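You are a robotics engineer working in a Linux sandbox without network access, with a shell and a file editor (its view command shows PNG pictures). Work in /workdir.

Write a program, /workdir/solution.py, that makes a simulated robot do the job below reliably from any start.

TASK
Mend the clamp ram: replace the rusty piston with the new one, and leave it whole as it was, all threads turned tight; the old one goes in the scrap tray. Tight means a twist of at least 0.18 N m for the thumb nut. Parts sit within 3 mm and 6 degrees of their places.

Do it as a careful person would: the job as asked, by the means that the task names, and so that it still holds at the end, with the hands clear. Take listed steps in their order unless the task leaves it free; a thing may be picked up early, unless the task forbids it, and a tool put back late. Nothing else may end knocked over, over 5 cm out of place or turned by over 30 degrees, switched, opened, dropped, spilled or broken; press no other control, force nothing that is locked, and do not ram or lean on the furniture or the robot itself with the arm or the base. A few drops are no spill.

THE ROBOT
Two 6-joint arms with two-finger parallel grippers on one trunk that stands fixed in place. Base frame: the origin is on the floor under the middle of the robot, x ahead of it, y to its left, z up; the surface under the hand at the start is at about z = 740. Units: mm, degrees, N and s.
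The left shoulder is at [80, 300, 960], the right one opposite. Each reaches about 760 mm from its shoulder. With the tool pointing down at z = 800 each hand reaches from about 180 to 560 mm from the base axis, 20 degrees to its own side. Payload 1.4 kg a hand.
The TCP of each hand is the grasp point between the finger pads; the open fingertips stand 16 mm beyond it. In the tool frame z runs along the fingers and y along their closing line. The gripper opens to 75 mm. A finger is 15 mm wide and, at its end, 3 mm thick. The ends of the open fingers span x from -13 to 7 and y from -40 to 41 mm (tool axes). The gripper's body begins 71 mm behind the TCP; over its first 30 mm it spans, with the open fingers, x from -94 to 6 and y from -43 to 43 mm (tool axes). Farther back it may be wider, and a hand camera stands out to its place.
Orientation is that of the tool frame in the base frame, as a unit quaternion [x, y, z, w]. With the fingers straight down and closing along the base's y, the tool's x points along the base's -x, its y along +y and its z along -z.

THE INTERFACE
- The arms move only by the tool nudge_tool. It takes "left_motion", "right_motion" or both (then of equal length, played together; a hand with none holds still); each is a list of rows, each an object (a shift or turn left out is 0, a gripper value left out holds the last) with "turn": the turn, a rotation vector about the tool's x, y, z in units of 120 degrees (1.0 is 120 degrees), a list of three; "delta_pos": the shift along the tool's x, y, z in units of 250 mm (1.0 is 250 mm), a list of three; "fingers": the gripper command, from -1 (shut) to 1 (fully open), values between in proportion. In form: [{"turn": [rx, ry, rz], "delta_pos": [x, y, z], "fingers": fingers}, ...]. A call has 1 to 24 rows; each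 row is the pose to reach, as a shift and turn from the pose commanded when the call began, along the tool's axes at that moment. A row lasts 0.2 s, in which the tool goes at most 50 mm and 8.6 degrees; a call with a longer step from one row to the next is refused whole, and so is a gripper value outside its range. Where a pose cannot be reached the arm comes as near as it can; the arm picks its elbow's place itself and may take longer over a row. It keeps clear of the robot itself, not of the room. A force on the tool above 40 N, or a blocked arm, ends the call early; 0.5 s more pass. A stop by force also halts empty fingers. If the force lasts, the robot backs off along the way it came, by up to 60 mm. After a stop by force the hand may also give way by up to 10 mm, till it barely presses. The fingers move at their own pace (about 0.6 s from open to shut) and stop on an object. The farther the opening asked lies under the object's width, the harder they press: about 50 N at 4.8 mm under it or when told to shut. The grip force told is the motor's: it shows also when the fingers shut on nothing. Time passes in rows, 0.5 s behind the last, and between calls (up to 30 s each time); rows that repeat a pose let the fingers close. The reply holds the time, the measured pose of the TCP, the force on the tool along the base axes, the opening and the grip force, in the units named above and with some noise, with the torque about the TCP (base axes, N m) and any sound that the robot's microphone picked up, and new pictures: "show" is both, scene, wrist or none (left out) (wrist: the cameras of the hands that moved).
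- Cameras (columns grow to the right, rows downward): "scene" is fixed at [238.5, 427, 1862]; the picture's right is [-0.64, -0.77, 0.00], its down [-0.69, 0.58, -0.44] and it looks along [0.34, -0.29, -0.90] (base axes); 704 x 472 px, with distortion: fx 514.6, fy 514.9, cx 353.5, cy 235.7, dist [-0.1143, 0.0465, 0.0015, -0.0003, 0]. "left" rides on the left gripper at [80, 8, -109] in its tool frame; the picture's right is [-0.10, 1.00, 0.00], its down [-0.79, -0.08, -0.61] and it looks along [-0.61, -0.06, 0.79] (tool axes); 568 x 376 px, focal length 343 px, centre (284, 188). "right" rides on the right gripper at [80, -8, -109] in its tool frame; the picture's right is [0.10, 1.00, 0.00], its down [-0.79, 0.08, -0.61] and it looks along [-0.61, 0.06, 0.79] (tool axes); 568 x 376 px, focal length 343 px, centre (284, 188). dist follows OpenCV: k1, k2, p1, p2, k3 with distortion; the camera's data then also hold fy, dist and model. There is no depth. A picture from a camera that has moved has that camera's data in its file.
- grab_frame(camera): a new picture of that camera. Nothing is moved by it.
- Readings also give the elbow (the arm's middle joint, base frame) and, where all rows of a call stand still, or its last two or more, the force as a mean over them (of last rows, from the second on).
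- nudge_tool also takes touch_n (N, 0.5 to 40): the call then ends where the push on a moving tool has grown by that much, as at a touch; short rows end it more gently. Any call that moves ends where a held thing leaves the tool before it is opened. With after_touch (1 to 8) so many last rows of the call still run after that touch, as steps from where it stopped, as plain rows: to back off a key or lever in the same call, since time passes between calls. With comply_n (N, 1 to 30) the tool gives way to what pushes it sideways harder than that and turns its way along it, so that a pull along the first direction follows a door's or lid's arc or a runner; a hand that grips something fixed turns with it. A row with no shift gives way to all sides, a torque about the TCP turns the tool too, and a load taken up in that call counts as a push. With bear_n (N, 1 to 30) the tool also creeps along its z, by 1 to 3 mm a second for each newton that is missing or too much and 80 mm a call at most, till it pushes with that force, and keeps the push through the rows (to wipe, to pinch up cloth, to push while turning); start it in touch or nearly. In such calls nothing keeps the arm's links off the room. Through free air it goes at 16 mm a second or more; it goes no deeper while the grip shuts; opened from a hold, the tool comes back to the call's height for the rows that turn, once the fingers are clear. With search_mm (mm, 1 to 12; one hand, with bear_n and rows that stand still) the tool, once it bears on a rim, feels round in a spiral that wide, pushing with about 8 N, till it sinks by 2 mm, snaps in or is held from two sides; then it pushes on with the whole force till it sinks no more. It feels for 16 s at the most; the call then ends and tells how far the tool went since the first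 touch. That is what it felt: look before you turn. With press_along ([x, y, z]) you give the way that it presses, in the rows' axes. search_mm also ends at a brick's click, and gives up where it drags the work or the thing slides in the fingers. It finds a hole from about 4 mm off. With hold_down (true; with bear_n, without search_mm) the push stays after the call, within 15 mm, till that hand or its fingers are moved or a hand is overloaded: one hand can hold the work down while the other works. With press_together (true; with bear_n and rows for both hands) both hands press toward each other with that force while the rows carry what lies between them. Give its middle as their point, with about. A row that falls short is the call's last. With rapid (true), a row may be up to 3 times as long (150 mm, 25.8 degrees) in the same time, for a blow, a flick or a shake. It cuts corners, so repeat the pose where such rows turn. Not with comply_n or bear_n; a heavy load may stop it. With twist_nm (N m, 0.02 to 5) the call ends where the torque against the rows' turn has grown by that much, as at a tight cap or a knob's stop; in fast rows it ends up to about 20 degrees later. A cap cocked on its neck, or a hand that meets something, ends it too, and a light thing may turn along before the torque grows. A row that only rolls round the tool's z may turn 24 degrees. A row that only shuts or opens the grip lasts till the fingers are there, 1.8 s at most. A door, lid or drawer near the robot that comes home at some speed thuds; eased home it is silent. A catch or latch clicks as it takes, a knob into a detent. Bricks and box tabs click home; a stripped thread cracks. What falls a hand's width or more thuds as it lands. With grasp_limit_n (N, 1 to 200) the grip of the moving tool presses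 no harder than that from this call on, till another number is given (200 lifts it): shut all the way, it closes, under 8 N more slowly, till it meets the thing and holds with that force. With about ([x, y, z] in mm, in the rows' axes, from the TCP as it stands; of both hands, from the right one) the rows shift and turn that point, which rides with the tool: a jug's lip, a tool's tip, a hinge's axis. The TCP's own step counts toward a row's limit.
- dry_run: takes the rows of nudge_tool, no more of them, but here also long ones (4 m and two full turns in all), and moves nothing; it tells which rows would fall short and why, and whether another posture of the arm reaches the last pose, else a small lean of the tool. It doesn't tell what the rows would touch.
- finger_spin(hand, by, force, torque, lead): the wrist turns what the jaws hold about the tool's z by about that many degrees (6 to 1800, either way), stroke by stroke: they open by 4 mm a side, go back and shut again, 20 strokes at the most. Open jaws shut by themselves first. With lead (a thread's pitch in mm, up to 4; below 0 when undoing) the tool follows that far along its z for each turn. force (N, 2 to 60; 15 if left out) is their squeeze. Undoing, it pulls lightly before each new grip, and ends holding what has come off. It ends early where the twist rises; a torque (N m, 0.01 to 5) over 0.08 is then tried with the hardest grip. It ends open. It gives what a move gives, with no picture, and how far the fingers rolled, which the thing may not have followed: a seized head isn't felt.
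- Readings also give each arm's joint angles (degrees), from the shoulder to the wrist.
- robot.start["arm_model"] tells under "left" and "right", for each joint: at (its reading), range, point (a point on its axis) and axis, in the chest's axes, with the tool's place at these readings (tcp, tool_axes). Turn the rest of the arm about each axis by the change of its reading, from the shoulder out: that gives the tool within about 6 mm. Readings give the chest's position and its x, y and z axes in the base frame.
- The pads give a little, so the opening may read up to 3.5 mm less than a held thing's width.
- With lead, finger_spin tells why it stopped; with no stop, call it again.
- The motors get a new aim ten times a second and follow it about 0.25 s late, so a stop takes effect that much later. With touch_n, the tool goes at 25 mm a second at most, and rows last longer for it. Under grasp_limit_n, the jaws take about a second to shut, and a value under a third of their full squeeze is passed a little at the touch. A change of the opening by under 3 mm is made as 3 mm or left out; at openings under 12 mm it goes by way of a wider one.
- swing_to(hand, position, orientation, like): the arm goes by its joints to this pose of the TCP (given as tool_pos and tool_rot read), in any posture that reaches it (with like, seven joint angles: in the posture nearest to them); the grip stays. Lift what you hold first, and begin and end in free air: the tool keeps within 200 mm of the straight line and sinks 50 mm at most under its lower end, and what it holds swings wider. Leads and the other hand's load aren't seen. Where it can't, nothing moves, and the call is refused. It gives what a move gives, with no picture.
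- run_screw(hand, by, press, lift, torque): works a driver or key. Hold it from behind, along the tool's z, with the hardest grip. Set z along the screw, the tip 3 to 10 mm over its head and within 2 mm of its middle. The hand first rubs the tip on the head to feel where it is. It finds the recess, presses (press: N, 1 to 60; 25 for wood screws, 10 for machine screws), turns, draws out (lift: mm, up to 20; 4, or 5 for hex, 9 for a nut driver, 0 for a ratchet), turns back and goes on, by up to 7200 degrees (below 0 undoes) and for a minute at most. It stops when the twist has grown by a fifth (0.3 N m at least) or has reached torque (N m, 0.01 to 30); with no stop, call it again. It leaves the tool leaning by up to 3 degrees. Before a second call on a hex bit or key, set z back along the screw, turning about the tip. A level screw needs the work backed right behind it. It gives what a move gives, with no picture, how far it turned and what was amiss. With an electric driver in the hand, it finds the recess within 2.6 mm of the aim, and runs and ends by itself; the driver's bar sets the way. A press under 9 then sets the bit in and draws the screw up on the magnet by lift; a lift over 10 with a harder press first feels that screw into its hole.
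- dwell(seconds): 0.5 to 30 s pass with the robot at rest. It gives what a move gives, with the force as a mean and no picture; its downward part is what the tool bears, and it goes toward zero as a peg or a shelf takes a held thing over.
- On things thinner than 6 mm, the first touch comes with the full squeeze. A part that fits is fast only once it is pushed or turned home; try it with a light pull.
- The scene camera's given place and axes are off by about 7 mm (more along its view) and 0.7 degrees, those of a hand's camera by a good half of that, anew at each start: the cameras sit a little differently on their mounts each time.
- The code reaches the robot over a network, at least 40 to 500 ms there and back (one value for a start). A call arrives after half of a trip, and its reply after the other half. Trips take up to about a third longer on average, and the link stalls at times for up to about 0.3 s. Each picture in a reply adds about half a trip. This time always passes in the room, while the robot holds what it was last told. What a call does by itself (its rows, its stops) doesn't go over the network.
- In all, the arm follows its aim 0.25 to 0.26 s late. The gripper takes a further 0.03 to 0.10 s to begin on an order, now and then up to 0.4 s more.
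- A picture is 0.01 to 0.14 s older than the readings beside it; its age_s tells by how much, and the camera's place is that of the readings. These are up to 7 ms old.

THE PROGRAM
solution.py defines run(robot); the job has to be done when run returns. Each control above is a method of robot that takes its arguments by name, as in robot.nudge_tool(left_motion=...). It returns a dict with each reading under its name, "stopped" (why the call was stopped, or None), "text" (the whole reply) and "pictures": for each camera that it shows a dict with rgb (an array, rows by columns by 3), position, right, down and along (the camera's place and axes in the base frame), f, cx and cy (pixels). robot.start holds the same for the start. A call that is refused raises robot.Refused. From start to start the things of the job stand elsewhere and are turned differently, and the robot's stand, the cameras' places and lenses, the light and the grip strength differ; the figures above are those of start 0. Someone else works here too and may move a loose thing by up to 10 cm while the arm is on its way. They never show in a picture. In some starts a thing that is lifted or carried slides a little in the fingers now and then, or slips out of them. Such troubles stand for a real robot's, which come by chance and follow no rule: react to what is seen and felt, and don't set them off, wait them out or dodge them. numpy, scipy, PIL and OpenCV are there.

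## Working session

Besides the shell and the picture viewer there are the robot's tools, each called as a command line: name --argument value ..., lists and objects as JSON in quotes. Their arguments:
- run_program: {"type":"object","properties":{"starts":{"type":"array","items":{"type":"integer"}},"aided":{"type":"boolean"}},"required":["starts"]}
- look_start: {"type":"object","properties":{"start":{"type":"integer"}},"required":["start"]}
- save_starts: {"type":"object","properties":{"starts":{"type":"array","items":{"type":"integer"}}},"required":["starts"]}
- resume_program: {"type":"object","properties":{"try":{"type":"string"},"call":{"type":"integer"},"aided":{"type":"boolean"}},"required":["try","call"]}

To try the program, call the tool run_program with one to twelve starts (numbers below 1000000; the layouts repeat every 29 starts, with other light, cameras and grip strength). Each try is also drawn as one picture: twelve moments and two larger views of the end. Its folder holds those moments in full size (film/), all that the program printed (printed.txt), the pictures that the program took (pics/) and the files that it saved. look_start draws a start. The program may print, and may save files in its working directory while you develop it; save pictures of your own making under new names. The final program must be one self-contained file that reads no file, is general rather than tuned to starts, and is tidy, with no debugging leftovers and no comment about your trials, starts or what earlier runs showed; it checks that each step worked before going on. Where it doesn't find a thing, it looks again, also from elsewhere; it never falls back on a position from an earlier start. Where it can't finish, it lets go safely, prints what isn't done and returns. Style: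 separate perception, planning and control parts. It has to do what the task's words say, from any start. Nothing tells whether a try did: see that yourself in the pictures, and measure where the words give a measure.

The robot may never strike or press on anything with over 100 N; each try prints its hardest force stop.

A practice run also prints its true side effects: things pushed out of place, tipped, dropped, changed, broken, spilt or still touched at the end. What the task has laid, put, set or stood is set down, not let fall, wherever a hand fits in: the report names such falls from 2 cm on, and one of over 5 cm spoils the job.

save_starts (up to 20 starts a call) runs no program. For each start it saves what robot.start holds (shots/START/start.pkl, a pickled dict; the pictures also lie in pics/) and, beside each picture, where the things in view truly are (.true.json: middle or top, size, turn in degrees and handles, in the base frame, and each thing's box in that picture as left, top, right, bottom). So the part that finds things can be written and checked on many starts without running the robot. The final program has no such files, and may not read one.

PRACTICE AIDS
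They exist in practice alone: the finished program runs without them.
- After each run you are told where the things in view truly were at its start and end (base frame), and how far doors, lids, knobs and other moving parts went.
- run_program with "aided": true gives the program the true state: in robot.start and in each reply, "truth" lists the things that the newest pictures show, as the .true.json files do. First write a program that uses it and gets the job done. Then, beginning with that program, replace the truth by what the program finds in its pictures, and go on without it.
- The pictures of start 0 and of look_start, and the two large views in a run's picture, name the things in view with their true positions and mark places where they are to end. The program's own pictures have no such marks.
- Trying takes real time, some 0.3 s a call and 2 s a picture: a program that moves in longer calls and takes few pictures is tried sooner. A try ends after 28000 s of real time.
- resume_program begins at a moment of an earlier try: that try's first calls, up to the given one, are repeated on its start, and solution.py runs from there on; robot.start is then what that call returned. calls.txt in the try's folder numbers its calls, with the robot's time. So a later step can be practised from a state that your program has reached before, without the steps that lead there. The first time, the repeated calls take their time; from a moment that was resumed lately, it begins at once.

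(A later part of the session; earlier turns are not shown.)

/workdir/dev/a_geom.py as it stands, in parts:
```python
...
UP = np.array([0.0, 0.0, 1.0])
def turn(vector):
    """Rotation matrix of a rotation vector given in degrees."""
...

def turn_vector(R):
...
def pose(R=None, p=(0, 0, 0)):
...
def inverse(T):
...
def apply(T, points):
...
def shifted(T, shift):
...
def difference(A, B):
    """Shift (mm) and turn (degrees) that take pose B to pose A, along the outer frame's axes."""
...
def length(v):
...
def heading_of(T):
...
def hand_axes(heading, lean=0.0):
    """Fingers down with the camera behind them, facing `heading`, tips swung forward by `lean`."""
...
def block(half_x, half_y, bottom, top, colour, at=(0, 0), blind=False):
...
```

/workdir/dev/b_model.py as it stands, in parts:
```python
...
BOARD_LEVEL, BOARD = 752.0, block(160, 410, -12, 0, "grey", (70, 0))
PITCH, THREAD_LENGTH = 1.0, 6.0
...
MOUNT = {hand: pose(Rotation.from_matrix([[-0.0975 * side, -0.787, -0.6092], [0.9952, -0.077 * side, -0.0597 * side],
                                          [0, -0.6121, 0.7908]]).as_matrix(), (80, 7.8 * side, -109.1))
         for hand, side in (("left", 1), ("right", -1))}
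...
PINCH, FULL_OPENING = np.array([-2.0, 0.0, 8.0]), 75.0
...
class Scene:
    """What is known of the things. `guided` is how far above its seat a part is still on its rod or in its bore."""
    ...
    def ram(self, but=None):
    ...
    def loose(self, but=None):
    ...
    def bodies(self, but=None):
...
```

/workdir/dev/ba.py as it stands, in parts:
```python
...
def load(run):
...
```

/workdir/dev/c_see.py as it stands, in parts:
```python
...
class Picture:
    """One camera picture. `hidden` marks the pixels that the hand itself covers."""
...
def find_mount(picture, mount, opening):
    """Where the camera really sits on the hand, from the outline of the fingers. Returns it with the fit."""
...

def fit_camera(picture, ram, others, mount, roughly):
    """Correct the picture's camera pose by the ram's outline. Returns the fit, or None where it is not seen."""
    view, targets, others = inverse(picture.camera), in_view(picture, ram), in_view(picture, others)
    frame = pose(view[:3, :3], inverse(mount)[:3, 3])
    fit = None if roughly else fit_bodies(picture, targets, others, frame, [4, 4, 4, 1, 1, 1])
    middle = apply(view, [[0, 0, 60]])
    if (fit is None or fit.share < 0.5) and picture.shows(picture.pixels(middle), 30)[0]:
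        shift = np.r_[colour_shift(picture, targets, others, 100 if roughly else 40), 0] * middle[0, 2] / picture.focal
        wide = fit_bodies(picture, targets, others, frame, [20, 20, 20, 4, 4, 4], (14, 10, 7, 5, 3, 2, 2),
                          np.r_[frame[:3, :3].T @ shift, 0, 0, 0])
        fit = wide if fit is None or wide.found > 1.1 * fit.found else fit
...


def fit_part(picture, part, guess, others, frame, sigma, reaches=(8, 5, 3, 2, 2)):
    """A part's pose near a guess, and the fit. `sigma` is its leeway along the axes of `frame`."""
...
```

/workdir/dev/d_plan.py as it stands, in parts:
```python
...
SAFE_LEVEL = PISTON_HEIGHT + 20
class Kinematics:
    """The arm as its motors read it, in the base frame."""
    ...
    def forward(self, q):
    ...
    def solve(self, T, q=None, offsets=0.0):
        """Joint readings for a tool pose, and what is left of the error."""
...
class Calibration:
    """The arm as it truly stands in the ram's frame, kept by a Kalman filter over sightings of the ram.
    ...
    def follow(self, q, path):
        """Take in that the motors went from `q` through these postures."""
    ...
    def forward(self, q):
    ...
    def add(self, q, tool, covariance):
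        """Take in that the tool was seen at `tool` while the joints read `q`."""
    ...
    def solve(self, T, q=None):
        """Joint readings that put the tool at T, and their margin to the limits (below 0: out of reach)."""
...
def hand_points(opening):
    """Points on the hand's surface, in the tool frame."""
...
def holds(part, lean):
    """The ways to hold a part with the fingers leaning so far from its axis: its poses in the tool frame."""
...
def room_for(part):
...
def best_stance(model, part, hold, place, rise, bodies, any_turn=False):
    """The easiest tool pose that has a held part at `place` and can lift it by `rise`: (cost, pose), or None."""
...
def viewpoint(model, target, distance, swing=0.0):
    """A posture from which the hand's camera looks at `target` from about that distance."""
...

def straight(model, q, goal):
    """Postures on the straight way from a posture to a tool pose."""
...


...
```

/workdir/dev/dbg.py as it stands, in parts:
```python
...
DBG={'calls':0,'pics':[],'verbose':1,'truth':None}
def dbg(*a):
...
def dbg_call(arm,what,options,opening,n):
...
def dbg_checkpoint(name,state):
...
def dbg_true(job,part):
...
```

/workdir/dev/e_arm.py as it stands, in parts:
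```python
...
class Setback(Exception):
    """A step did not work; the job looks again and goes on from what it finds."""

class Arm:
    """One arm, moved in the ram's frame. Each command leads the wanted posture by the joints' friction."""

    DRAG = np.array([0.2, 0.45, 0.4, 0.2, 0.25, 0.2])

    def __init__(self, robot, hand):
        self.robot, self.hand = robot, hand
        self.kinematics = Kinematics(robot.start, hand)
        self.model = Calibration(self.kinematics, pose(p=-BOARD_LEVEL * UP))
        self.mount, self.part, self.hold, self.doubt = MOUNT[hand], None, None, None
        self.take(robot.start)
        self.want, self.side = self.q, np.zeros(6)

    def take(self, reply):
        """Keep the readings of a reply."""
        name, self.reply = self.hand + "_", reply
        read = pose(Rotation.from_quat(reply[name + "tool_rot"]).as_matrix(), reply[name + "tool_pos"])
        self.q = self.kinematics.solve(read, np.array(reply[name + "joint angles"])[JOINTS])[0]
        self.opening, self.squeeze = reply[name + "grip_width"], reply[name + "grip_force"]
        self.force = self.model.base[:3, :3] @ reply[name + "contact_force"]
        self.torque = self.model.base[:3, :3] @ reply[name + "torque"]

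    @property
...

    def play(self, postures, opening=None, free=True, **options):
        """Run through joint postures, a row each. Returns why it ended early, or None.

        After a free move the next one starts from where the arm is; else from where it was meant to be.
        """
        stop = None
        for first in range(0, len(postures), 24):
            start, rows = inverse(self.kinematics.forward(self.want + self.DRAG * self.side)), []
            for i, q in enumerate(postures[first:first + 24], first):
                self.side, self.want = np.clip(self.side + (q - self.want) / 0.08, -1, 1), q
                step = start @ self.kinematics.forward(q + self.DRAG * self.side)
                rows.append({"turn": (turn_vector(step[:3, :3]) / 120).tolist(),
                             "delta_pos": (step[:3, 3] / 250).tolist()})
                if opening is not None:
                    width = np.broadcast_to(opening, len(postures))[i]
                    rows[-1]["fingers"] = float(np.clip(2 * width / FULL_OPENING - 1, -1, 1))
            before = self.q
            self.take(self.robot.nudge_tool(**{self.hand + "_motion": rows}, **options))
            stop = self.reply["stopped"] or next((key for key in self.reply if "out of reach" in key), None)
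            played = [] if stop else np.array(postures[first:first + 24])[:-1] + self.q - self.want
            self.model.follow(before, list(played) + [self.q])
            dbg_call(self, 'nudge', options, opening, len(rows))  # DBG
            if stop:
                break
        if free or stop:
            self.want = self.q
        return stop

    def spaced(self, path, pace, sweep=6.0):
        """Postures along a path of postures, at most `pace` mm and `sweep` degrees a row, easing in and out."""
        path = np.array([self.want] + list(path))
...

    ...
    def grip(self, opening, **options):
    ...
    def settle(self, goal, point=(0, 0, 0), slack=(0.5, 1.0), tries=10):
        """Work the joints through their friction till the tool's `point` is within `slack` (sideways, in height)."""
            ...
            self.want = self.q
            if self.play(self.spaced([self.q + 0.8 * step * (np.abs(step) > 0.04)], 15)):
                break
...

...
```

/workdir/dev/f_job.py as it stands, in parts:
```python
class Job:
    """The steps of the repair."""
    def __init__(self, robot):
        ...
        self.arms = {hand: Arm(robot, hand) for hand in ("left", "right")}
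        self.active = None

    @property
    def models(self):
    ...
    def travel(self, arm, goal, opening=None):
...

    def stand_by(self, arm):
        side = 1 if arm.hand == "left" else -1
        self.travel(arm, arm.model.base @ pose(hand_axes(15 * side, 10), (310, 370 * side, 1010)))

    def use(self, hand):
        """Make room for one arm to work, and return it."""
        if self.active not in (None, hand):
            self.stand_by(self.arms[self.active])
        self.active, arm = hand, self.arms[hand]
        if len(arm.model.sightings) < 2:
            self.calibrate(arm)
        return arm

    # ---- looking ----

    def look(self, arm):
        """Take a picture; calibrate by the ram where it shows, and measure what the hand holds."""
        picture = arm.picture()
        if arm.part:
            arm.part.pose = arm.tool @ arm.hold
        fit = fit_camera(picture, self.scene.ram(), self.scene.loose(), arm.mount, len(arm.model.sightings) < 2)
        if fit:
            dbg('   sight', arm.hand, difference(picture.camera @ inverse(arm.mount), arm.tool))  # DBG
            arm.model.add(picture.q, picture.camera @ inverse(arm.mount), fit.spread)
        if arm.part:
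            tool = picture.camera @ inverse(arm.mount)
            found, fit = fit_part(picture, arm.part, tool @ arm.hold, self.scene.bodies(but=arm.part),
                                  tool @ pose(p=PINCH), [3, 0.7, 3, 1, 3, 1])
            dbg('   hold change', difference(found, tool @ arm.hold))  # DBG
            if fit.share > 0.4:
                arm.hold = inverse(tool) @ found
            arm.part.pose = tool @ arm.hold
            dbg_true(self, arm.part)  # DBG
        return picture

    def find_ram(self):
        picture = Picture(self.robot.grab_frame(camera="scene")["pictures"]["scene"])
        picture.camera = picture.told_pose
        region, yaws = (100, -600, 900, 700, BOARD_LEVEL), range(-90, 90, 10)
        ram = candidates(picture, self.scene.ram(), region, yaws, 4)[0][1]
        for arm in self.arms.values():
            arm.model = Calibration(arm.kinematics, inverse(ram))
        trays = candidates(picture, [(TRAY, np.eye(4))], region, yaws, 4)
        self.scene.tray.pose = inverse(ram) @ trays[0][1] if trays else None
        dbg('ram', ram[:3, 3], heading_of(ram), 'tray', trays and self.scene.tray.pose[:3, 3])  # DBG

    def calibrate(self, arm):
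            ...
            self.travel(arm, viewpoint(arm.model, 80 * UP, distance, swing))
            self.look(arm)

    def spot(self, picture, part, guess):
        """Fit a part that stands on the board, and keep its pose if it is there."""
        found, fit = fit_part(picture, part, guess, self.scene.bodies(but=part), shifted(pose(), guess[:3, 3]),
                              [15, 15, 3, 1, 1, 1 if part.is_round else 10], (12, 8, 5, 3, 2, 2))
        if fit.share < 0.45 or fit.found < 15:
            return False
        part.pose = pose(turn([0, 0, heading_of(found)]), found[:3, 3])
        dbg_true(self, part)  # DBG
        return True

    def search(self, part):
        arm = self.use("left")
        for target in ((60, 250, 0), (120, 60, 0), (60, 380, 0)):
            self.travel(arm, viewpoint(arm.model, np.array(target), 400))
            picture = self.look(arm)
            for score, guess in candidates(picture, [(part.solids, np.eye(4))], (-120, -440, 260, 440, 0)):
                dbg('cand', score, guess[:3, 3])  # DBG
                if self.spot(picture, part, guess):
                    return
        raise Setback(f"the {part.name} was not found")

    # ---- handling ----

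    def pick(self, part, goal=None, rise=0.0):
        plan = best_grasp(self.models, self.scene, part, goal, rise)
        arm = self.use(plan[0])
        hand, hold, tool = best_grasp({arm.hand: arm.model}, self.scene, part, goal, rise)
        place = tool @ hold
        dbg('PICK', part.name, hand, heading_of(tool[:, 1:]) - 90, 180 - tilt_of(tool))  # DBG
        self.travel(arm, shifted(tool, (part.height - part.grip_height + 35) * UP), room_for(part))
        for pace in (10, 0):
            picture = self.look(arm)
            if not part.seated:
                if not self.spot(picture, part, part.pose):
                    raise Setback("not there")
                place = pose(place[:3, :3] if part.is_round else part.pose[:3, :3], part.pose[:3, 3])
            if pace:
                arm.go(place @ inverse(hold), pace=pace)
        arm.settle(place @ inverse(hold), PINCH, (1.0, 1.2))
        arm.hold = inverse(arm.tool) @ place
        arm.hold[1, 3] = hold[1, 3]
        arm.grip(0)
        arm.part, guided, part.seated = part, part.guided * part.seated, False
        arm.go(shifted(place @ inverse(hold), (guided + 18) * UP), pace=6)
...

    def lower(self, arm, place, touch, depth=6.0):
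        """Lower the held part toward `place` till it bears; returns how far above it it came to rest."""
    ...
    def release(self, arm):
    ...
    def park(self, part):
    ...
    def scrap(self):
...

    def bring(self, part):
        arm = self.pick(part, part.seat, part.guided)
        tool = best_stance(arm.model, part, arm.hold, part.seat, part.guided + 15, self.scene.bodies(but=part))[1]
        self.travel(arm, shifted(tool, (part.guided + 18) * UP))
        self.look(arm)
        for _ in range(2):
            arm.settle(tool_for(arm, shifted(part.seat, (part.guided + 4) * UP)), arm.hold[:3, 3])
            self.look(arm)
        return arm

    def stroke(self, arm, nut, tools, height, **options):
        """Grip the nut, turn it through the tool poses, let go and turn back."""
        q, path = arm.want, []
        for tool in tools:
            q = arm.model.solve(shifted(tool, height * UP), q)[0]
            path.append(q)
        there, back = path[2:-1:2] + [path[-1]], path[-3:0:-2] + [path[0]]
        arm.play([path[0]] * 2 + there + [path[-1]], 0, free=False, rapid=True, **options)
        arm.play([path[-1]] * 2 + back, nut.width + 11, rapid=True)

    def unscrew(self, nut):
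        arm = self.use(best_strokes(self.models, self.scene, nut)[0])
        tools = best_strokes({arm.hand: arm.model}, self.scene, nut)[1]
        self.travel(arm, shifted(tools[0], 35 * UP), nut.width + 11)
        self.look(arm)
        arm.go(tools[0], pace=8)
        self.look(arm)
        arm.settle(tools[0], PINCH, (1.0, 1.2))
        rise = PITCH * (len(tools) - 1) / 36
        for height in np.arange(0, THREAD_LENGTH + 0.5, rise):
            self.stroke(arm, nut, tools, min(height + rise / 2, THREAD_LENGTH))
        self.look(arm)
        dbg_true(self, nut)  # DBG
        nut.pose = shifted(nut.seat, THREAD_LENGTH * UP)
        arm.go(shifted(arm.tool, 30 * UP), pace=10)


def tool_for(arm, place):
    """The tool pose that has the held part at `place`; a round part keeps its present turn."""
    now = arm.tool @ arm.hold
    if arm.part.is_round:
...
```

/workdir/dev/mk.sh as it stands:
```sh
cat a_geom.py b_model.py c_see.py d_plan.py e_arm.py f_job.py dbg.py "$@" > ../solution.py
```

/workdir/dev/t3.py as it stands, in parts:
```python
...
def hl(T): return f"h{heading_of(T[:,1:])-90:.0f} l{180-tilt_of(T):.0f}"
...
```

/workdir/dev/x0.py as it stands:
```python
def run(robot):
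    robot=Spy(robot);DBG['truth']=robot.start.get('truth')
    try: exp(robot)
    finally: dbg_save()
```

```bash
cd /workdir/dev; python3 - <<'EOF'
s=open('e_arm.py').read()
a=s.index('class Arm');b=s.index('    def take(')
s=s[:a]+'''class Arm:
    """One arm, moved in the ram's frame.

    The joints are soft, so the posture commanded (`aim`) leads the one wanted (`want`) by their friction, by a
    slowly learnt `bias`, and by a `trim` that holds a resting joint where it is and fades as the joint moves on.
    """

    DRAG = np.array([0.2, 0.5, 0.3, 0.25, 0.25, 0.15])

    def __init__(self, robot, hand):
        self.robot, self.hand = robot, hand
        self.kinematics = Kinematics(robot.start, hand)
        self.model = Calibration(self.kinematics, pose(p=-BOARD_LEVEL * UP))
        self.mount, self.part, self.hold, self.doubt = MOUNT[hand], None, None, None
        self.take(robot.start)
        self.want, (self.side, self.bias, self.trim) = self.q, np.zeros((3, 6))

    @property
    def aim(self):
        return self.want + self.DRAG * self.side + self.bias + self.trim

'''+s[b:]
a=s.index('    def play(');b=s.index('    def spaced(')
s=s[:a]+'''    def play(self, postures, opening=None, free=True, **options):
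        """Run through joint postures, a row each. Returns why it ended early, or None.

        After a free move the next one starts from where the arm is; else from where it was meant to be.
        """
        stop, origin = None, self.q
        for first in range(0, len(postures), 24):
            start, rows, before = inverse(self.kinematics.forward(self.aim)), [], self.q
            for i, q in enumerate(postures[first:first + 24], first):
                self.side = np.clip(self.side + (q - self.want) / 0.08, -1, 1)
                self.want, self.trim = q, self.trim * np.exp(-((q - self.want) / 0.7) ** 2 - np.abs(q - self.want) / 2)
                step = start @ self.kinematics.forward(self.aim)
                rows.append({"turn": (turn_vector(step[:3, :3]) / 120).tolist(),
                             "delta_pos": (step[:3, 3] / 250).tolist()})
                if opening is not None:
                    rows[-1]["fingers"] = float(np.clip(2 * opening / FULL_OPENING - 1, -1, 1))
            self.take(self.robot.nudge_tool(**{self.hand + "_motion": rows}, **options))
            stop = self.reply["stopped"] or next((key for key in self.reply if "out of reach" in key), None)
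            played = [] if stop else np.array(postures[first:first + 24])[:-1] + self.q - self.want
            self.model.follow(before, list(played) + [self.q])
            dbg_call(self, 'nudge', options, opening, len(rows))  # DBG
            if stop:
                self.want, self.side, self.trim = self.q, np.zeros(6), np.zeros(6)
                return stop
        if free:
            learnt = 0.3 * (self.want + self.trim - self.q) * (np.abs(self.q - origin) > 3)
            self.want, self.bias, self.trim = self.q, self.bias + learnt, self.want + self.trim - self.q - learnt
        return None

'''+s[b:]
s=s.replace("            self.want = self.q\n            if self.play","            if self.play")
s=s.replace("self.spaced([self.q + 0.8 * step","self.spaced([self.want + 0.8 * step")
open('e_arm.py','w').write(s)

s=open('f_job.py').read()
s=s.replace("len(arm.model.sightings) < 2","arm.model.sightings < 2")
s=s.replace("        self.active = None\n","        self.in_the_way = set()\n")
a=s.index('    def stand_by');b=s.index('    # ---- looking')
s=s[:a]+'''    def stand_by(self, arm):
        side = 1 if arm.hand == "left" else -1
        self.travel(arm, arm.model.base @ pose(hand_axes(15 * side, 10), (310, 370 * side, 1010)))
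        self.in_the_way.discard(arm)

    def use(self, hand):
        """Make room for one arm to work, and return it."""
        arm = self.arms[hand]
        for other in self.in_the_way - {arm}:
            self.stand_by(other)
        self.in_the_way.add(arm)
        if arm.model.sightings < 2:
            self.calibrate(arm)
        return arm

    def watcher(self, arm):
        """Bring the other hand's camera to where it sees the top of the ram from the side."""
        other = self.arms["left" if arm.hand == "right" else "right"]
        self.travel(other, sideline(other.model, 130 * UP, 1 if other.hand == "left" else -1))
        self.in_the_way.add(other)
        return other

'''+s[b:]
a=s.index('    def look(');b=s.index('    def find_ram')
s=s[:a]+'''    def look(self, arm):
        """Take a picture; calibrate by the ram where it shows, and measure what the hands hold."""
        picture = arm.picture()
        holders = [holder for holder in self.arms.values() if holder.part]
        for holder in holders:
            holder.part.pose = holder.tool @ holder.hold
        fit = fit_camera(picture, self.scene.ram(), self.scene.loose(), arm.mount, arm.model.sightings < 2)
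        if fit:
            dbg('   sight', arm.hand, difference(picture.camera @ inverse(arm.mount), arm.tool))  # DBG
            arm.model.add(picture.q, picture.camera @ inverse(arm.mount), fit.covariance)
        for holder in holders:
            if holder is arm:
                picture.camera = arm.tool @ arm.mount
            if holder is arm or fit:
                self.measure_hold(holder, picture)
        return picture

    def measure_hold(self, arm, picture):
        tool, part = arm.tool, arm.part
        doubt = arm.doubt + np.diag(np.square([0.5, 0.3, 0.5, 0.2, 0.4, 0.2]))
        fingers = finger_bodies(tool, arm.opening) if picture.q is not arm.q else []
        found, fit = fit_part(picture, part, tool @ arm.hold, self.scene.bodies(but=part) + fingers,
                              tool @ pose(p=PINCH), doubt)
        dbg('   hold change', difference(found, tool @ arm.hold))  # DBG
        if fit.share > 0.45:
            arm.hold, arm.doubt = inverse(tool) @ found, fit.covariance
        part.pose = tool @ arm.hold
        dbg_true(self, part)  # DBG

'''+s[b:]
a=s.index('    def spot(');b=s.index('    def search')
s=s[:a]+'''    def spot(self, picture, part, guess):
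        """Fit a part that stands on the board, and keep its pose if it is there."""
        best = None
        for shift in ((0, 0), (8, 0), (-8, 0), (0, 9), (0, -9)):
            start = shifted(guess, (picture.camera[:3, :2] @ shift) * [1, 1, 0])
            found, fit = fit_part(picture, part, start, self.scene.bodies(but=part), pose(p=start[:3, 3]),
                                  [10, 10, 2, 0.7, 0.7, 1 if part.is_round else 10], (12, 8, 5, 3, 2, 2))
            if best is None or fit.found > best[1].found:
                best = found, fit
            if fit.share > 0.7:
                break
        found, fit = best
        if fit.share < 0.5 or fit.found < 15:
            return False
        part.pose = pose(turn([0, 0, heading_of(found)]), found[:3, 3])
        dbg_true(self, part)  # DBG
        return True

'''+s[b:]
s=s.replace('''        self.travel(arm, shifted(tool, (part.height - part.grip_height + 35) * UP), room_for(part))
''','''        if not part.seated:
            self.travel(arm, viewpoint(arm.model, apply(part.pose, part.height / 3 * UP), 260 + part.height / 2))
            if not self.spot(self.look(arm), part, part.pose):
                raise Setback("not there")
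            place = pose(place[:3, :3] if part.is_round else part.pose[:3, :3], part.pose[:3, 3])
        self.travel(arm, shifted(place @ inverse(hold), (part.height - part.grip_height + 25) * UP), room_for(part))
''')
s=s.replace("        arm.grip(0)\n","        arm.doubt = np.diag(np.square([2, 0.5, 2, 0.7, 1.5, 1]))\n        arm.grip(0)\n        self.jolt()\n")
s=s.replace("    # ---- handling ----\n",'''    # ---- handling ----

    def jolt(self):
        for model in self.models.values():
            model.jolt()
''')
a=s.index('    def bring(');b=s.index('    def stroke(')
s=s[:a]+'''    def bring(self, part):
        arm = self.pick(part, part.seat, part.guided)
        tool = best_stance(arm.model, part, arm.hold, part.seat, part.guided + 15, self.scene.bodies(but=part))[1]
        eyes = [arm, self.watcher(arm)]
        self.travel(arm, shifted(tool, (part.guided + 15) * UP))
        return arm, eyes

    def align(self, arm, eyes, level):
        part = arm.part
        for attempt in range(4):
            for eye in eyes:
                self.look(eye)
            goal = tool_for(arm, shifted(part.seat, level * UP))
            miss = difference(goal @ arm.hold, arm.tool @ arm.hold)
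            dbg('   align miss', miss)  # DBG
            if length(miss[:2]) < 0.8 and abs(miss[2]) < 3 and length(miss[3:]) < 1:
                break
            arm.settle(goal, arm.hold[:3, 3], (0.5, 1.5), 6)

    def fit_in(self, part):
        arm, eyes = self.bring(part)
        dbg_checkpoint('over_' + part.name[:3], self)  # DBG
        self.align(arm, eyes, part.guided + 4)
        if part is self.scene.head:
            dbg('rest', self.lower(arm, shifted(part.seat, 35 * UP), 8, 0))  # DBG
            self.align(arm, eyes, 35)
        seat = shifted(part.seat, THREAD_LENGTH * UP * (part in self.scene.nuts))
        for touch in (8, 12, 16):
            rest = self.lower(arm, seat, touch, 8)
            dbg('rest', rest)  # DBG
            self.look(eyes[1])
            if rest < 2:
                break
        else:
            raise Setback("stuck")
        self.release(arm)
        self.jolt()
        part.pose, part.seated = seat, True
        self.look(eyes[1])
        dbg_true(self, part)  # DBG

'''+s[b:]
s=s.replace('''        self.look(arm)
        dbg_true(self, nut)  # DBG
        nut.pose = shifted(nut.seat, THREAD_LENGTH * UP)
''','''        nut.pose = shifted(nut.seat, THREAD_LENGTH * UP)
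        self.jolt()
''')
open('f_job.py','w').write(s)

s=open('d_plan.py').read()
s=s.replace('''def straight(''','''def sideline(model, target, side):
    """A tool pose from which the camera sees `target` from its arm's own side, well out of the other hand's way."""
    shoulder = apply(model.base, model.kinematics.points[0])
    bearing = np.degrees(np.arctan2(target[1] - shoulder[1], target[0] - shoulder[0]))
    options = []
    for heading in heading_of(model.base) - side * np.array([90, 75, 60]):
        for lean in (25, 35, 45):
            R = hand_axes(heading, lean)
            tool = pose(R, target - R @ (np.array([80, 0, -109]) + 370 * np.array([-0.5, 0, 0.866])))
            if model.solve(tool)[1] > 3 and apply(tool, hand_points(75))[:, 2].min() > SAFE_LEVEL:
                return tool
    return viewpoint(model, target, 400)


def straight(''').replace('''    shoulder = apply(model.base, model.kinematics.points[0])
    bearing = np.degrees(np.arctan2(target[1] - shoulder[1], target[0] - shoulder[0]))
    options = []
''','')
open('d_plan.py','w').write(s)
s=open('c_see.py').read()
s=s.replace('''def fit_camera(''','''def finger_bodies(tool, opening):
    """The fingers of a hand as solids, to hide what lies behind them from another camera."""
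    return [([block(half_x, 4 + half_x / 4, top - 20, top, "dark", (7 - half_x, side * (opening / 2 + 3 + half_x / 4)))
              for side in (1, -1) for half_x, top in ((13, 17), (22, -3), (31, -23), (40, -43))], tool)]


def fit_camera(''')
open('c_see.py','w').write(s)
EOF
cat > x1.py <<'EOF'
def exp(robot):
    J=Job(robot);S=J.scene
    for A in J.arms.values():
        A.mount,f=find_mount(Picture(robot.start['pictures'][A.hand]),A.mount,A.opening)
        J.stand_by(A)
    J.find_ram();J.search(S.new)
    J.park(S.pad);dbg_checkpoint('pad',J)
    for i,n in enumerate(S.nuts):
        J.unscrew(n);J.park(n);dbg_checkpoint(f'nut{i}',J)
    J.park(S.head);dbg_checkpoint('head',J)
    J.scrap();dbg_checkpoint('scrap',J)
    J.fit_in(S.new);dbg_checkpoint('new',J)
    J.fit_in(S.head);dbg_checkpoint('head2',J)
    J.fit_in(S.nuts[0]);dbg_checkpoint('nut2',J)
EOF
sh mk.sh x0.py x1.py
cat > t5.py <<'EOF'
exec(open('t3.py').read().split('for s in map')[0])
st=pickle.load(open(f'../shots/12/start.pkl','rb'))
for c in ((335,110),(385,10),(385,110),(385,160),(435,10),(435,60),(435,160),(485,110),(485,160)):
    c=np.array([*c,752.]);M={h:Calibration(Kinematics(st,h),pose(p=-c)) for h in('left','right')}
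    S=Scene()
    for p in S.parts: p.pose=None;p.seated=False
    out=[]
    for h in M:
        for lean in (0,8,16,24,32,40,50):
            b=best_stance(M[h],S.new,holds(S.new,lean)[0],S.new.seat,S.new.guided+15,S.bodies())
            if b: out.append(h+hl(b[1]));break
    print(c,out,[(hl(T),T[:3,3]) for T in (sideline(M['left'],130*UP,1),sideline(M['right'],130*UP,-1))])
EOF
python3 t5.py
```

```text
[335. 110. 752.] ['lefth-30 l0', 'righth60 l24'] [('h-75 l25', array([-48., 178., 277.])), ('h90 l25', array([  -0., -185.,  277.]))]
[385.  10. 752.] ['lefth75 l0', 'righth45 l16'] [('h-90 l25', array([ -0., 185., 277.])), ('h90 l25', array([  -0., -185.,  277.]))]
[385. 110. 752.] ['lefth-135 l0', 'righth45 l24'] [('h-75 l25', array([-48., 178., 277.])), ('h90 l25', array([  -0., -185.,  277.]))]
[385. 160. 752.] ['lefth-30 l0', 'righth60 l32'] [('h-75 l35', array([-54., 200., 243.])), ('h90 l25', array([  -0., -185.,  277.]))]
[435.  10. 752.] ['lefth-45 l16', 'righth45 l16'] [('h-90 l35', array([ -0., 207., 243.])), ('h90 l35', array([  -0., -207.,  243.]))]
[435.  60. 752.] ['lefth-30 l16', 'righth45 l24'] [('h-90 l45', array([ -0., 224., 205.])), ('h90 l35', array([  -0., -207.,  243.]))]
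[435. 160. 752.] ['lefth-135 l0', 'righth45 l40'] [('h-75 l35', array([-54., 200., 243.])), ('h90 l35', array([  -0., -207.,  243.]))]
[485. 110. 752.] ['lefth-30 l16', 'righth45 l40'] [('h-75 l35', array([-54., 200., 243.])), ('h90 l35', array([  -0., -207.,  243.]))]
[485. 160. 752.] ['lefth-15 l16', 'righth45 l50'] [('h-75 l45', array([-58., 216., 205.])), ('h90 l35', array([  -0., -207.,  243.]))]
```

run_program --starts '[12,0,7,17]' --aided true

```text
start 12: the program crashed; ended at 448 s after 235 calls; force stops 0; side effects: ram piston is still touched; picture: runs/014_start12/film.png
truly, at the start (base frame, mm): new piston middle [537.0, 231.0, 816.0], turned 134.0 degrees; ram head middle [385.0, 110.0, 852.0], turned -90.0 degrees; rubber pad middle [385.0, 110.0, 908.0], turned -90.0 degrees; thumb nut middle [385.0, 155.0, 871.0], turned -90.0 degrees; thumb nut middle [385.0, 65.0, 871.0], turned -90.0 degrees; ram scrap top [435.0, -190.0, 756.0], turned -90.0 degrees; scrap tray middle [435.0, -190.0, 767.0], turned -90.0 degrees; ram barrel middle [385.0, 110.0, 815.0], turned -90.0 degrees; ram kit board middle [455.0, 110.0, 752.0], turned -90.0 degrees; ram leaflet middle [746.0, 418.0, 873.0], turned -93.0 degrees
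truly, at the end (base frame, mm): new piston middle [385.0, 110.0, 911.0], turned 135.0 degrees; ram head middle [394.0, 420.0, 762.0], turned 15.0 degrees; rubber pad middle [376.0, 260.0, 764.0], turned -60.0 degrees; thumb nut middle [435.0, 300.0, 760.0], turned -114.0 degrees; thumb nut middle [338.0, 320.0, 760.0], turned -49.0 degrees; rusty piston middle [432.0, -188.0, 820.0], turned -120.0 degrees; ram scrap top [435.0, -190.0, 756.0], turned -90.0 degrees; ram barrel middle [385.0, 110.0, 815.0], turned -90.0 degrees; ram kit board middle [455.0, 110.0, 752.0], turned -90.0 degrees; scrap tray middle [435.0, -190.0, 767.0], turned -90.0 degrees
 nudge 1   p [  4.7  -2.5 223.5] F [ 6.2 -1.  -0. ] Tz 0.01 w 11.0 57.3  
[226] 437.2 l nudge 1   p [  2.5  -1.7 223.6] F [ 3.6 -1.9  0.8] Tz -0.0 w 11.0 57.2  
[227] 438.0 l nudge 1   p [  2.8  -1.3 223.6] F [ 5.1 -2.6  0.1] Tz 0.02 w 11.0 56.7  
[228] 438.8 l nudge 1   p [  3.3  -1.6 223.7] F [ 3.  -2.4 -0.1] Tz 0.02 w 11.0 57.3  
[229] 439.6 l nudge 1   p [  3.6  -1.7 222.7] F [ 3.5 -2.1 -0.4] Tz -0.01 w 11.0 57.0  
[230] 441.1 l nudge 24 {'touch_n': 8}  p [  4.3  -1.8 217.9] F [ 1.1 -0.5  0.3] Tz 0.01 w 11.0 57.3 stopped in row 4 (left hand): the force on the tool changed by as much as was asked; the c 
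rest 68.32
[231]   fit ram 0.76 286 [0.66 0.78 0.98 0.17 0.13 0.14]
   sight right [ 0.29  0.15 -0.32  0.04  0.05  0.17]
[231]   fit new piston 0.88 205 [0.4  0.36 0.43 0.23 0.28 1.18]
   hold change [-0.21 -0.08 -0.02  0.02 -0.12  0.02]
      true new piston [  5.  -3. 161.] 135.0 1 mine [  5.2  -2.6 162.3] -45.07 1.34
[232] 444.0 l nudge 24 {'touch_n': 12}  p [  0.9  -0.8 215.3] F [ 0.8 -0.2  1.2] Tz -0.01 w 11.0 57.5 stopped in row 9 (left hand): the force on the tool changed by as much as was asked; the c 
rest 65.74
[233]   fit ram 0.76 282 [0.68 0.79 1.07 0.18 0.14 0.15]
   sight right [ 0.09  0.23 -0.91  0.11  0.02  0.08]
[233]   fit new piston 0.89 223 [0.42 0.42 0.48 0.25 0.28 1.19]
   hold change [ 0.41  0.53  0.5   0.05 -0.03 -0.01]
      true new piston [  3.  -2. 159.] 135.0 3 mine [  3.1  -1.8 160.2] -45.11 2.45
[234] 447.5 l nudge 24 {'touch_n': 16}  p [ -3.2   1.  215.2] F [-0.2  0.7 -0.4] Tz -0.02 w 11.0 56.8 stopped in row 11 (left hand): the force on the tool changed by as much as was asked; the  
rest 66.22
[235]   fit ram 0.76 285 [0.67 0.78 0.99 0.17 0.13 0.15]
   sight right [-0.03  0.38 -1.08  0.12 -0.02  0.11]
[235]   fit new piston 0.9 225 [0.45 0.47 0.53 0.28 0.3  1.21]
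   hold change [ 0.59  0.4   0.24  0.05 -0.2   0.  ]
      true new piston [  0.   0. 159.] 135.0 3 mine [ -0.2  -0.2 160.4] -45.19 3.34
Traceback (most recent call last):
  File "solution.py", line 1236, in run
    try: exp(robot)
         ~~~^^^^^^^
  File "solution.py", line 1249, in exp
    J.fit_in(S.new);dbg_checkpoint('new',J)
    ~~~~~~~~^^^^^^^
  File "solution.py", line 1142, in fit_in
    raise Setback("stuck")
<run_path>.Setback: stuck

start 0: the program crashed; ended at 412 s after 184 calls; force stops 0; side effects: none; picture: runs/014_start0/film.png
truly, at the start (base frame, mm): new piston middle [613.0, 127.0, 816.0], turned 170.0 degrees; ram head middle [485.0, 110.0, 852.0], turned -90.0 degrees; rubber pad middle [485.0, 110.0, 908.0], turned -90.0 degrees; thumb nut middle [485.0, 155.0, 871.0], turned -90.0 degrees; thumb nut middle [485.0, 65.0, 871.0], turned -90.0 degrees; rusty piston middle [485.0, 110.0, 846.0], turned -90.0 degrees; ram scrap top [535.0, -190.0, 756.0], turned -90.0 degrees; scrap tray middle [535.0, -190.0, 767.0], turned -90.0 degrees; ram barrel middle [485.0, 110.0, 815.0], turned -90.0 degrees; ram kit board middle [555.0, 110.0, 752.0], turned -90.0 degrees
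truly, at the end (base frame, mm): new piston middle [613.0, 127.0, 816.0], turned 170.0 degrees; ram head middle [432.0, 457.0, 762.0], turned 29.0 degrees; rubber pad middle [434.0, 259.0, 764.0], turned -60.0 degrees; thumb nut middle [430.0, 339.0, 760.0], turned 78.0 degrees; thumb nut middle [492.0, 299.0, 760.0], turned -170.0 degrees; rusty piston middle [530.0, -180.0, 820.0], turned -120.0 degrees; ram scrap top [535.0, -190.0, 756.0], turned -90.0 degrees; ram kit board middle [555.0, 110.0, 752.0], turned -90.0 degrees; ram barrel middle [485.0, 110.0, 815.0], turned -90.0 degrees; scrap tray middle [535.0, -190.0, 767.0], turned -90.0 degrees; ram leaflet middle [836.0, 456.0, 873.0], turned -88.0 degrees
 F [ 0.2 -0.7  0.3] Tz 0.02 w 11.2 50.0  
[177] 395.9 r nudge 8 {'touch_n': 4}  p [  41.5 -293.1  115.4] F [ 1.6 -0.4  0.1] Tz -0.01 w 11.2 50.2 stopped in row 7 (right hand): the force on the tool changed by as much as was asked; the  
rest 2.02
[178] 397.2 r nudge 2  33.4 p [  41.6 -293.1  115.1] F [ 1.  -0.3 -0.4] Tz -0.0 w 33.3 0.0  
[179] 399.5 r nudge 8   p [  39.3 -293.3  167.1] F [-0.6 -0.1 -3.4] Tz 0.04 w 33.3 0.2  
[180]   fit ram 0.0 0 [4. 4. 4. 1. 1. 1.]
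[180]   fit rusty piston 0.89 99 [1.77 0.61 0.62 0.26 0.63 1.  ]
      true rusty piston [  45. -290.   68.] -120.0 0 mine [  51.  -291.4   69.7] -75.25 0.0
CHECKPOINT scrap call 180
[181] 404.7 r nudge 12   p [-188.6 -483.   267.8] F [ 1.8  0.6 -1. ] Tz 0.01 w 33.3 0.1  
PICK new piston left -45.0 32.0
[182] 408.6 l nudge 11   p [  4.1  57.2 175.4] F [-5.1  1.3 -2.3] Tz -0.02 w 72.0 0.1  
[183]   fit ram 0.69 266 [0.41 0.23 0.36 0.09 0.11 0.15]
   sight left [-1.24 -0.31  0.78  0.2   0.18 -0.37]
[183]   fit new piston 0.88 269 [0.66 0.27 0.74 0.17 0.38 1.  ]
      true new piston [128.  17.  64.] 170.0 0 mine [131.2  16.6  62.6] 0.0 0.0
[184] 411.9 l nudge 12  33.4 p [122.4  19.1 167.2] F [-7.3  0.9 -1.5] Tz 0.03 w 33.8 0.0  {'left hand out of reach, approached as far as the arm can': "row 10 (row 10: the arm can't take that pose from this posture; short by 7.0 mm and 2.0 degrees)"}
Traceback (most recent call last):
  File "solution.py", line 1236, in run
    try: exp(robot)
         ~~~^^^^^^^
  File "solution.py", line 1249, in exp
    J.fit_in(S.new);dbg_checkpoint('new',J)
    ~~~~~~~~^^^^^^^
  File "solution.py", line 1128, in fit_in
    arm, eyes = self.bring(part)
                ~~~~~~~~~~^^^^^^
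  File "solution.py", line 1109, in bring
    arm = self.pick(part, part.seat, part.guided)
  File "solution.py", line 1059, in pick
    self.travel(arm, shifted(place @ inverse(hold), (part.height - part.grip_height + 25) * UP), room_for(part))
    ~~~~~~~~~~~^^^^^^^^^^^^^^^^^^^^^^^^^^^^^^^^^^^^^^^^^^^^^^^^^^^^^^^^^^^^^^^^^^^^^^^^^^^^^^^^^^^^^^^^^^^^^^^^^
  File "solution.py", line 942, in travel
    raise Setback(f"the {arm.hand} arm was stopped on its way: {stop}")
<run_path>.Setback: the left arm was stopped on its way: left hand out of reach, approached as far as the arm can

start 7: the program crashed; ended at 400 s after 198 calls; force stops 0; side effects: none; picture: runs/014_start7/film.png
truly, at the start (base frame, mm): new piston middle [445.0, 220.0, 816.0], turned 91.0 degrees; ram head middle [435.0, 10.0, 852.0], turned -90.0 degrees; rubber pad middle [435.0, 10.0, 908.0], turned -90.0 degrees; thumb nut middle [435.0, 55.0, 871.0], turned -90.0 degrees; thumb nut middle [435.0, -35.0, 871.0], turned -90.0 degrees; ram scrap top [485.0, -290.0, 756.0], turned -90.0 degrees; scrap tray middle [485.0, -290.0, 767.0], turned -90.0 degrees; ram barrel middle [435.0, 10.0, 815.0], turned -90.0 degrees; ram kit board middle [505.0, 10.0, 752.0], turned -90.0 degrees; ram leaflet middle [800.0, 362.0, 873.0], turned -95.0 degrees
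truly, at the end (base frame, mm): new piston middle [427.0, 340.0, 816.0], turned 91.0 degrees; ram head middle [413.0, 131.0, 853.0], turned -90.0 degrees; rubber pad middle [365.0, 282.0, 764.0], turned -121.0 degrees; thumb nut middle [421.0, 293.0, 765.0], turned -62.0 degrees; thumb nut middle [412.0, 86.0, 871.0], turned -91.0 degrees; rusty piston middle [413.0, 131.0, 846.0], turned -91.0 degrees; ram scrap top [447.0, -147.0, 756.0], turned -89.0 degrees; ram barrel middle [413.0, 131.0, 815.0], turned -91.0 degrees; ram kit board middle [484.0, 129.0, 752.0], turned -91.0 degrees; scrap tray middle [447.0, -147.0, 767.0], turned -89.0 degrees
p [ -3.1  -1.3 227.4] F [-6.6 -3.3 -3. ] Tz -0.01 w 0.0 36.7  
[188]   fit rusty piston 0.0 0 [2.06 0.56 2.06 0.73 1.55 1.02]
   hold change [ 0.06 -0.04 -0.   -0.01 -0.01  0.  ]
      true rusty piston [-22. 121.  94.] -91.0 0 mine [  0.8   0.4 178.8] -59.67 0.31
[189] 384.5 r nudge 24   p [  43.2 -306.1  156.4] F [2.2 0.6 2.2] Tz -0.02 w 0.0 37.3  
[190]   fit rusty piston 0.0 0 [2.06 0.58 2.06 0.73 1.55 1.02]
   hold change [ 0.  0. -0. -0. -0.  0.]
[191] 386.4 r nudge 6   p [  43.2 -303.4  126.9] F [1.5 0.  2.5] Tz 0.07 w 0.0 36.5  
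[192] 388.8 r nudge 9 {'touch_n': 4}  p [  43.  -303.2  107.3] F [ 0.6 -0.8  1.2] Tz 0.04 w 0.0 36.9  
rest -9.46
[193] 390.0 r nudge 2  33.4 p [  43.3 -302.8  106.3] F [ 1.2 -1.   1.1] Tz 0.01 w 33.0 0.1  
[194] 392.2 r nudge 8   p [  41.6 -302.7  158.1] F [-0.4 -0.1 -1.8] Tz -0.02 w 33.0 0.0  
[195]   fit rusty piston 0.0 0 [10.  10.   2.   0.7  0.7  1. ]
[195]   fit rusty piston 0.03 4 [2.42 1.62 1.96 0.69 0.69 1.  ]
[195]   fit rusty piston 0.0 0 [10.  10.   2.   0.7  0.7  1. ]
[195]   fit rusty piston 0.0 0 [10.  10.   2.   0.7  0.7  1. ]
[195]   fit rusty piston 0.0 0 [10.  10.   2.   0.7  0.7  1. ]
CHECKPOINT scrap call 195
[196] 396.7 r nudge 9   p [-127.9 -349.1  259. ] F [ 2.1 -0.4  2.1] Tz 0.02 w 33.0 0.0  
PICK new piston left -15.0 24.0
[197] 399.4 l nudge 7   p [-68.  229.7 210.1] F [-5.4  1.3 -1.6] Tz -0.05 w 47.8 0.0  
[198]   fit ram 0.12 71 [2.77 2.65 2.81 0.7  0.46 0.46]
[198]   fit new piston 0.22 43 [1.37 0.56 1.94 0.52 0.67 1.  ]
[198]   fit new piston 0.11 22 [1.42 0.56 1.97 0.69 0.7  1.  ]
[198]   fit new piston 0.31 61 [1.21 0.59 1.88 0.44 0.66 1.  ]
[198]   fit new piston 0.08 15 [1.22 0.65 1.97 0.68 0.7  1.  ]
[198]   fit new piston 0.23 46 [1.32 0.55 1.94 0.51 0.67 1.  ]
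Traceback (most recent call last):
  File "solution.py", line 1236, in run
    try: exp(robot)
         ~~~^^^^^^^
  File "solution.py", line 1249, in exp
    J.fit_in(S.new);dbg_checkpoint('new',J)
    ~~~~~~~~^^^^^^^
  File "solution.py", line 1128, in fit_in
    arm, eyes = self.bring(part)
                ~~~~~~~~~~^^^^^^
  File "solution.py", line 1109, in bring
    arm = self.pick(part, part.seat, part.guided)
  File "solution.py", line 1057, in pick
    raise Setback("not there")
<run_path>.Setback: not there

start 17: the program crashed; ended at 451 s after 221 calls; force stops 0; side effects: ram piston is still touched; picture: runs/014_start17/film.png
truly, at the start (base frame, mm): new piston middle [634.0, 455.0, 816.0], turned -37.0 degrees; ram head middle [485.0, 160.0, 852.0], turned -90.0 degrees; rubber pad middle [485.0, 160.0, 908.0], turned -90.0 degrees; thumb nut middle [485.0, 205.0, 871.0], turned -90.0 degrees; thumb nut middle [485.0, 115.0, 871.0], turned -90.0 degrees; rusty piston middle [485.0, 160.0, 846.0], turned -90.0 degrees; ram scrap top [535.0, -140.0, 756.0], turned -90.0 degrees; ram barrel middle [485.0, 160.0, 815.0], turned -90.0 degrees; scrap tray middle [535.0, -140.0, 767.0], turned -90.0 degrees; ram kit board middle [555.0, 160.0, 752.0], turned -90.0 degrees
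truly, at the end (base frame, mm): new piston middle [493.0, 158.0, 895.0], turned -63.0 degrees; ram head middle [439.0, 509.0, 762.0], turned -151.0 degrees; rubber pad middle [432.0, 310.0, 764.0], turned -75.0 degrees; thumb nut middle [433.0, 390.0, 760.0], turned 123.0 degrees; thumb nut middle [495.0, 348.0, 760.0], turned -103.0 degrees; rusty piston middle [525.0, -123.0, 820.0], turned -118.0 degrees; ram scrap top [535.0, -140.0, 756.0], turned -90.0 degrees; ram barrel middle [485.0, 160.0, 815.0], turned -90.0 degrees; ram kit board middle [555.0, 160.0, 752.0], turned -90.0 degrees; scrap tray middle [535.0, -140.0, 767.0], turned -90.0 degrees
l nudge 1   p [ -7.1   1.6 213.1] F [ 2.8 -1.2 -1.4] Tz -0.02 w 10.9 53.8  
[212] 436.1 l nudge 1   p [ -7.2   1.4 212.9] F [ 2.8  0.2 -1.4] Tz -0.05 w 10.9 53.8  
[213] 437.0 l nudge 1   p [ -7.2   1.4 213. ] F [ 3.8 -1.8 -1.1] Tz -0.01 w 10.9 54.4  
[214] 437.9 l nudge 1   p [ -7.2   1.7 212.9] F [ 4.7 -1.8 -1.5] Tz -0.0 w 10.9 54.6  
[215] 438.9 l nudge 1   p [ -7.2   1.7 212.9] F [ 4.5 -2.1 -1.3] Tz 0.02 w 10.9 54.3  
[216] 440.6 l nudge 24 {'touch_n': 8}  p [ -8.3   2.3 210.3] F [-1.7  0.5 -1.2] Tz 0.04 w 10.9 54.4 stopped in row 5 (left hand): the force on the tool changed by as much as was asked; the c 
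rest 65.23
[217]   fit ram 0.7 284 [0.69 0.89 1.15 0.2  0.14 0.14]
   sight right [-0.53  0.37 -0.7   0.07  0.    0.03]
[217]   fit new piston 0.68 151 [0.32 0.41 0.28 0.62 0.25 0.93]
   hold change [ 0.42  0.28  0.69  0.11 -0.03  0.  ]
      true new piston [ -6.   3. 159.] -67.0 1 mine [ -5.9   1.8 159.9] -104.84 1.3
[218] 445.3 l nudge 24 {'touch_n': 12}  p [ 10.8  -3.8 195. ] F [-1.   0.2 -0. ] Tz 0.01 w 11.2 54.0 stopped in row 15 (left hand): the force on the tool changed by as much as was asked; the  
rest 51.25
[219]   fit ram 0.71 287 [0.68 0.9  1.05 0.19 0.14 0.14]
   sight right [ 0.02  0.56 -0.25  0.04 -0.02  0.28]
[219]   fit new piston 0.11 25 [0.48 0.5  0.45 0.65 0.37 0.95]
   hold change [-0.83  0.14 -0.1   0.05  0.24  0.  ]
      true new piston [  8.  -2. 143.] -63.0 8 mine [ 17.9  -5.8 145.1] -105.03 4.37
[220] 450.2 l nudge 23 {'touch_n': 16}  p [ 10.7  -3.6 193.2] F [-1.5  0.5  0.5] Tz 0.05 w 11.2 53.4 stopped in row 17 (left hand): the force on the tool changed by as much as was asked; the  
rest 49.89
[221]   fit ram 0.7 286 [0.68 0.92 0.95 0.19 0.13 0.14]
   sight right [ 0.76  0.62 -0.27  0.01  0.05  0.33]
[221]   fit new piston 0.12 30 [0.48 0.5  0.43 0.65 0.35 0.95]
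   hold change [-0.27  0.15  0.14  0.06  0.11  0.  ]
      true new piston [  8.  -2. 143.] -63.0 8 mine [ 19.3  -6.  143.5] -105.12 6.12
Traceback (most recent call last):
  File "solution.py", line 1236, in run
    try: exp(robot)
         ~~~^^^^^^^
  File "solution.py", line 1249, in exp
    J.fit_in(S.new);dbg_checkpoint('new',J)
    ~~~~~~~~^^^^^^^
  File "solution.py", line 1142, in fit_in
    raise Setback("stuck")
<run_path>.Setback: stuck
```

```bash
ls -d /workdir/runs/014*; ls -l --time-style=full-iso /workdir/runs/014*/printed.txt
```

```text
/workdir/runs/014_start0
/workdir/runs/014_start12
/workdir/runs/014_start17
/workdir/runs/014_start7
-rw-r--r-- 1 agent agent 23260 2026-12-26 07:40:47.025039070 +0000 /workdir/runs/014_start0/printed.txt
-rw-r--r-- 1 agent agent 30479 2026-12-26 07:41:51.624130867 +0000 /workdir/runs/014_start12/printed.txt
-rw-r--r-- 1 agent agent 28562 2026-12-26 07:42:06.380592319 +0000 /workdir/runs/014_start17/printed.txt
-rw-r--r-- 1 agent agent 22958 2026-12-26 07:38:22.476122045 +0000 /workdir/runs/014_start7/printed.txt
```

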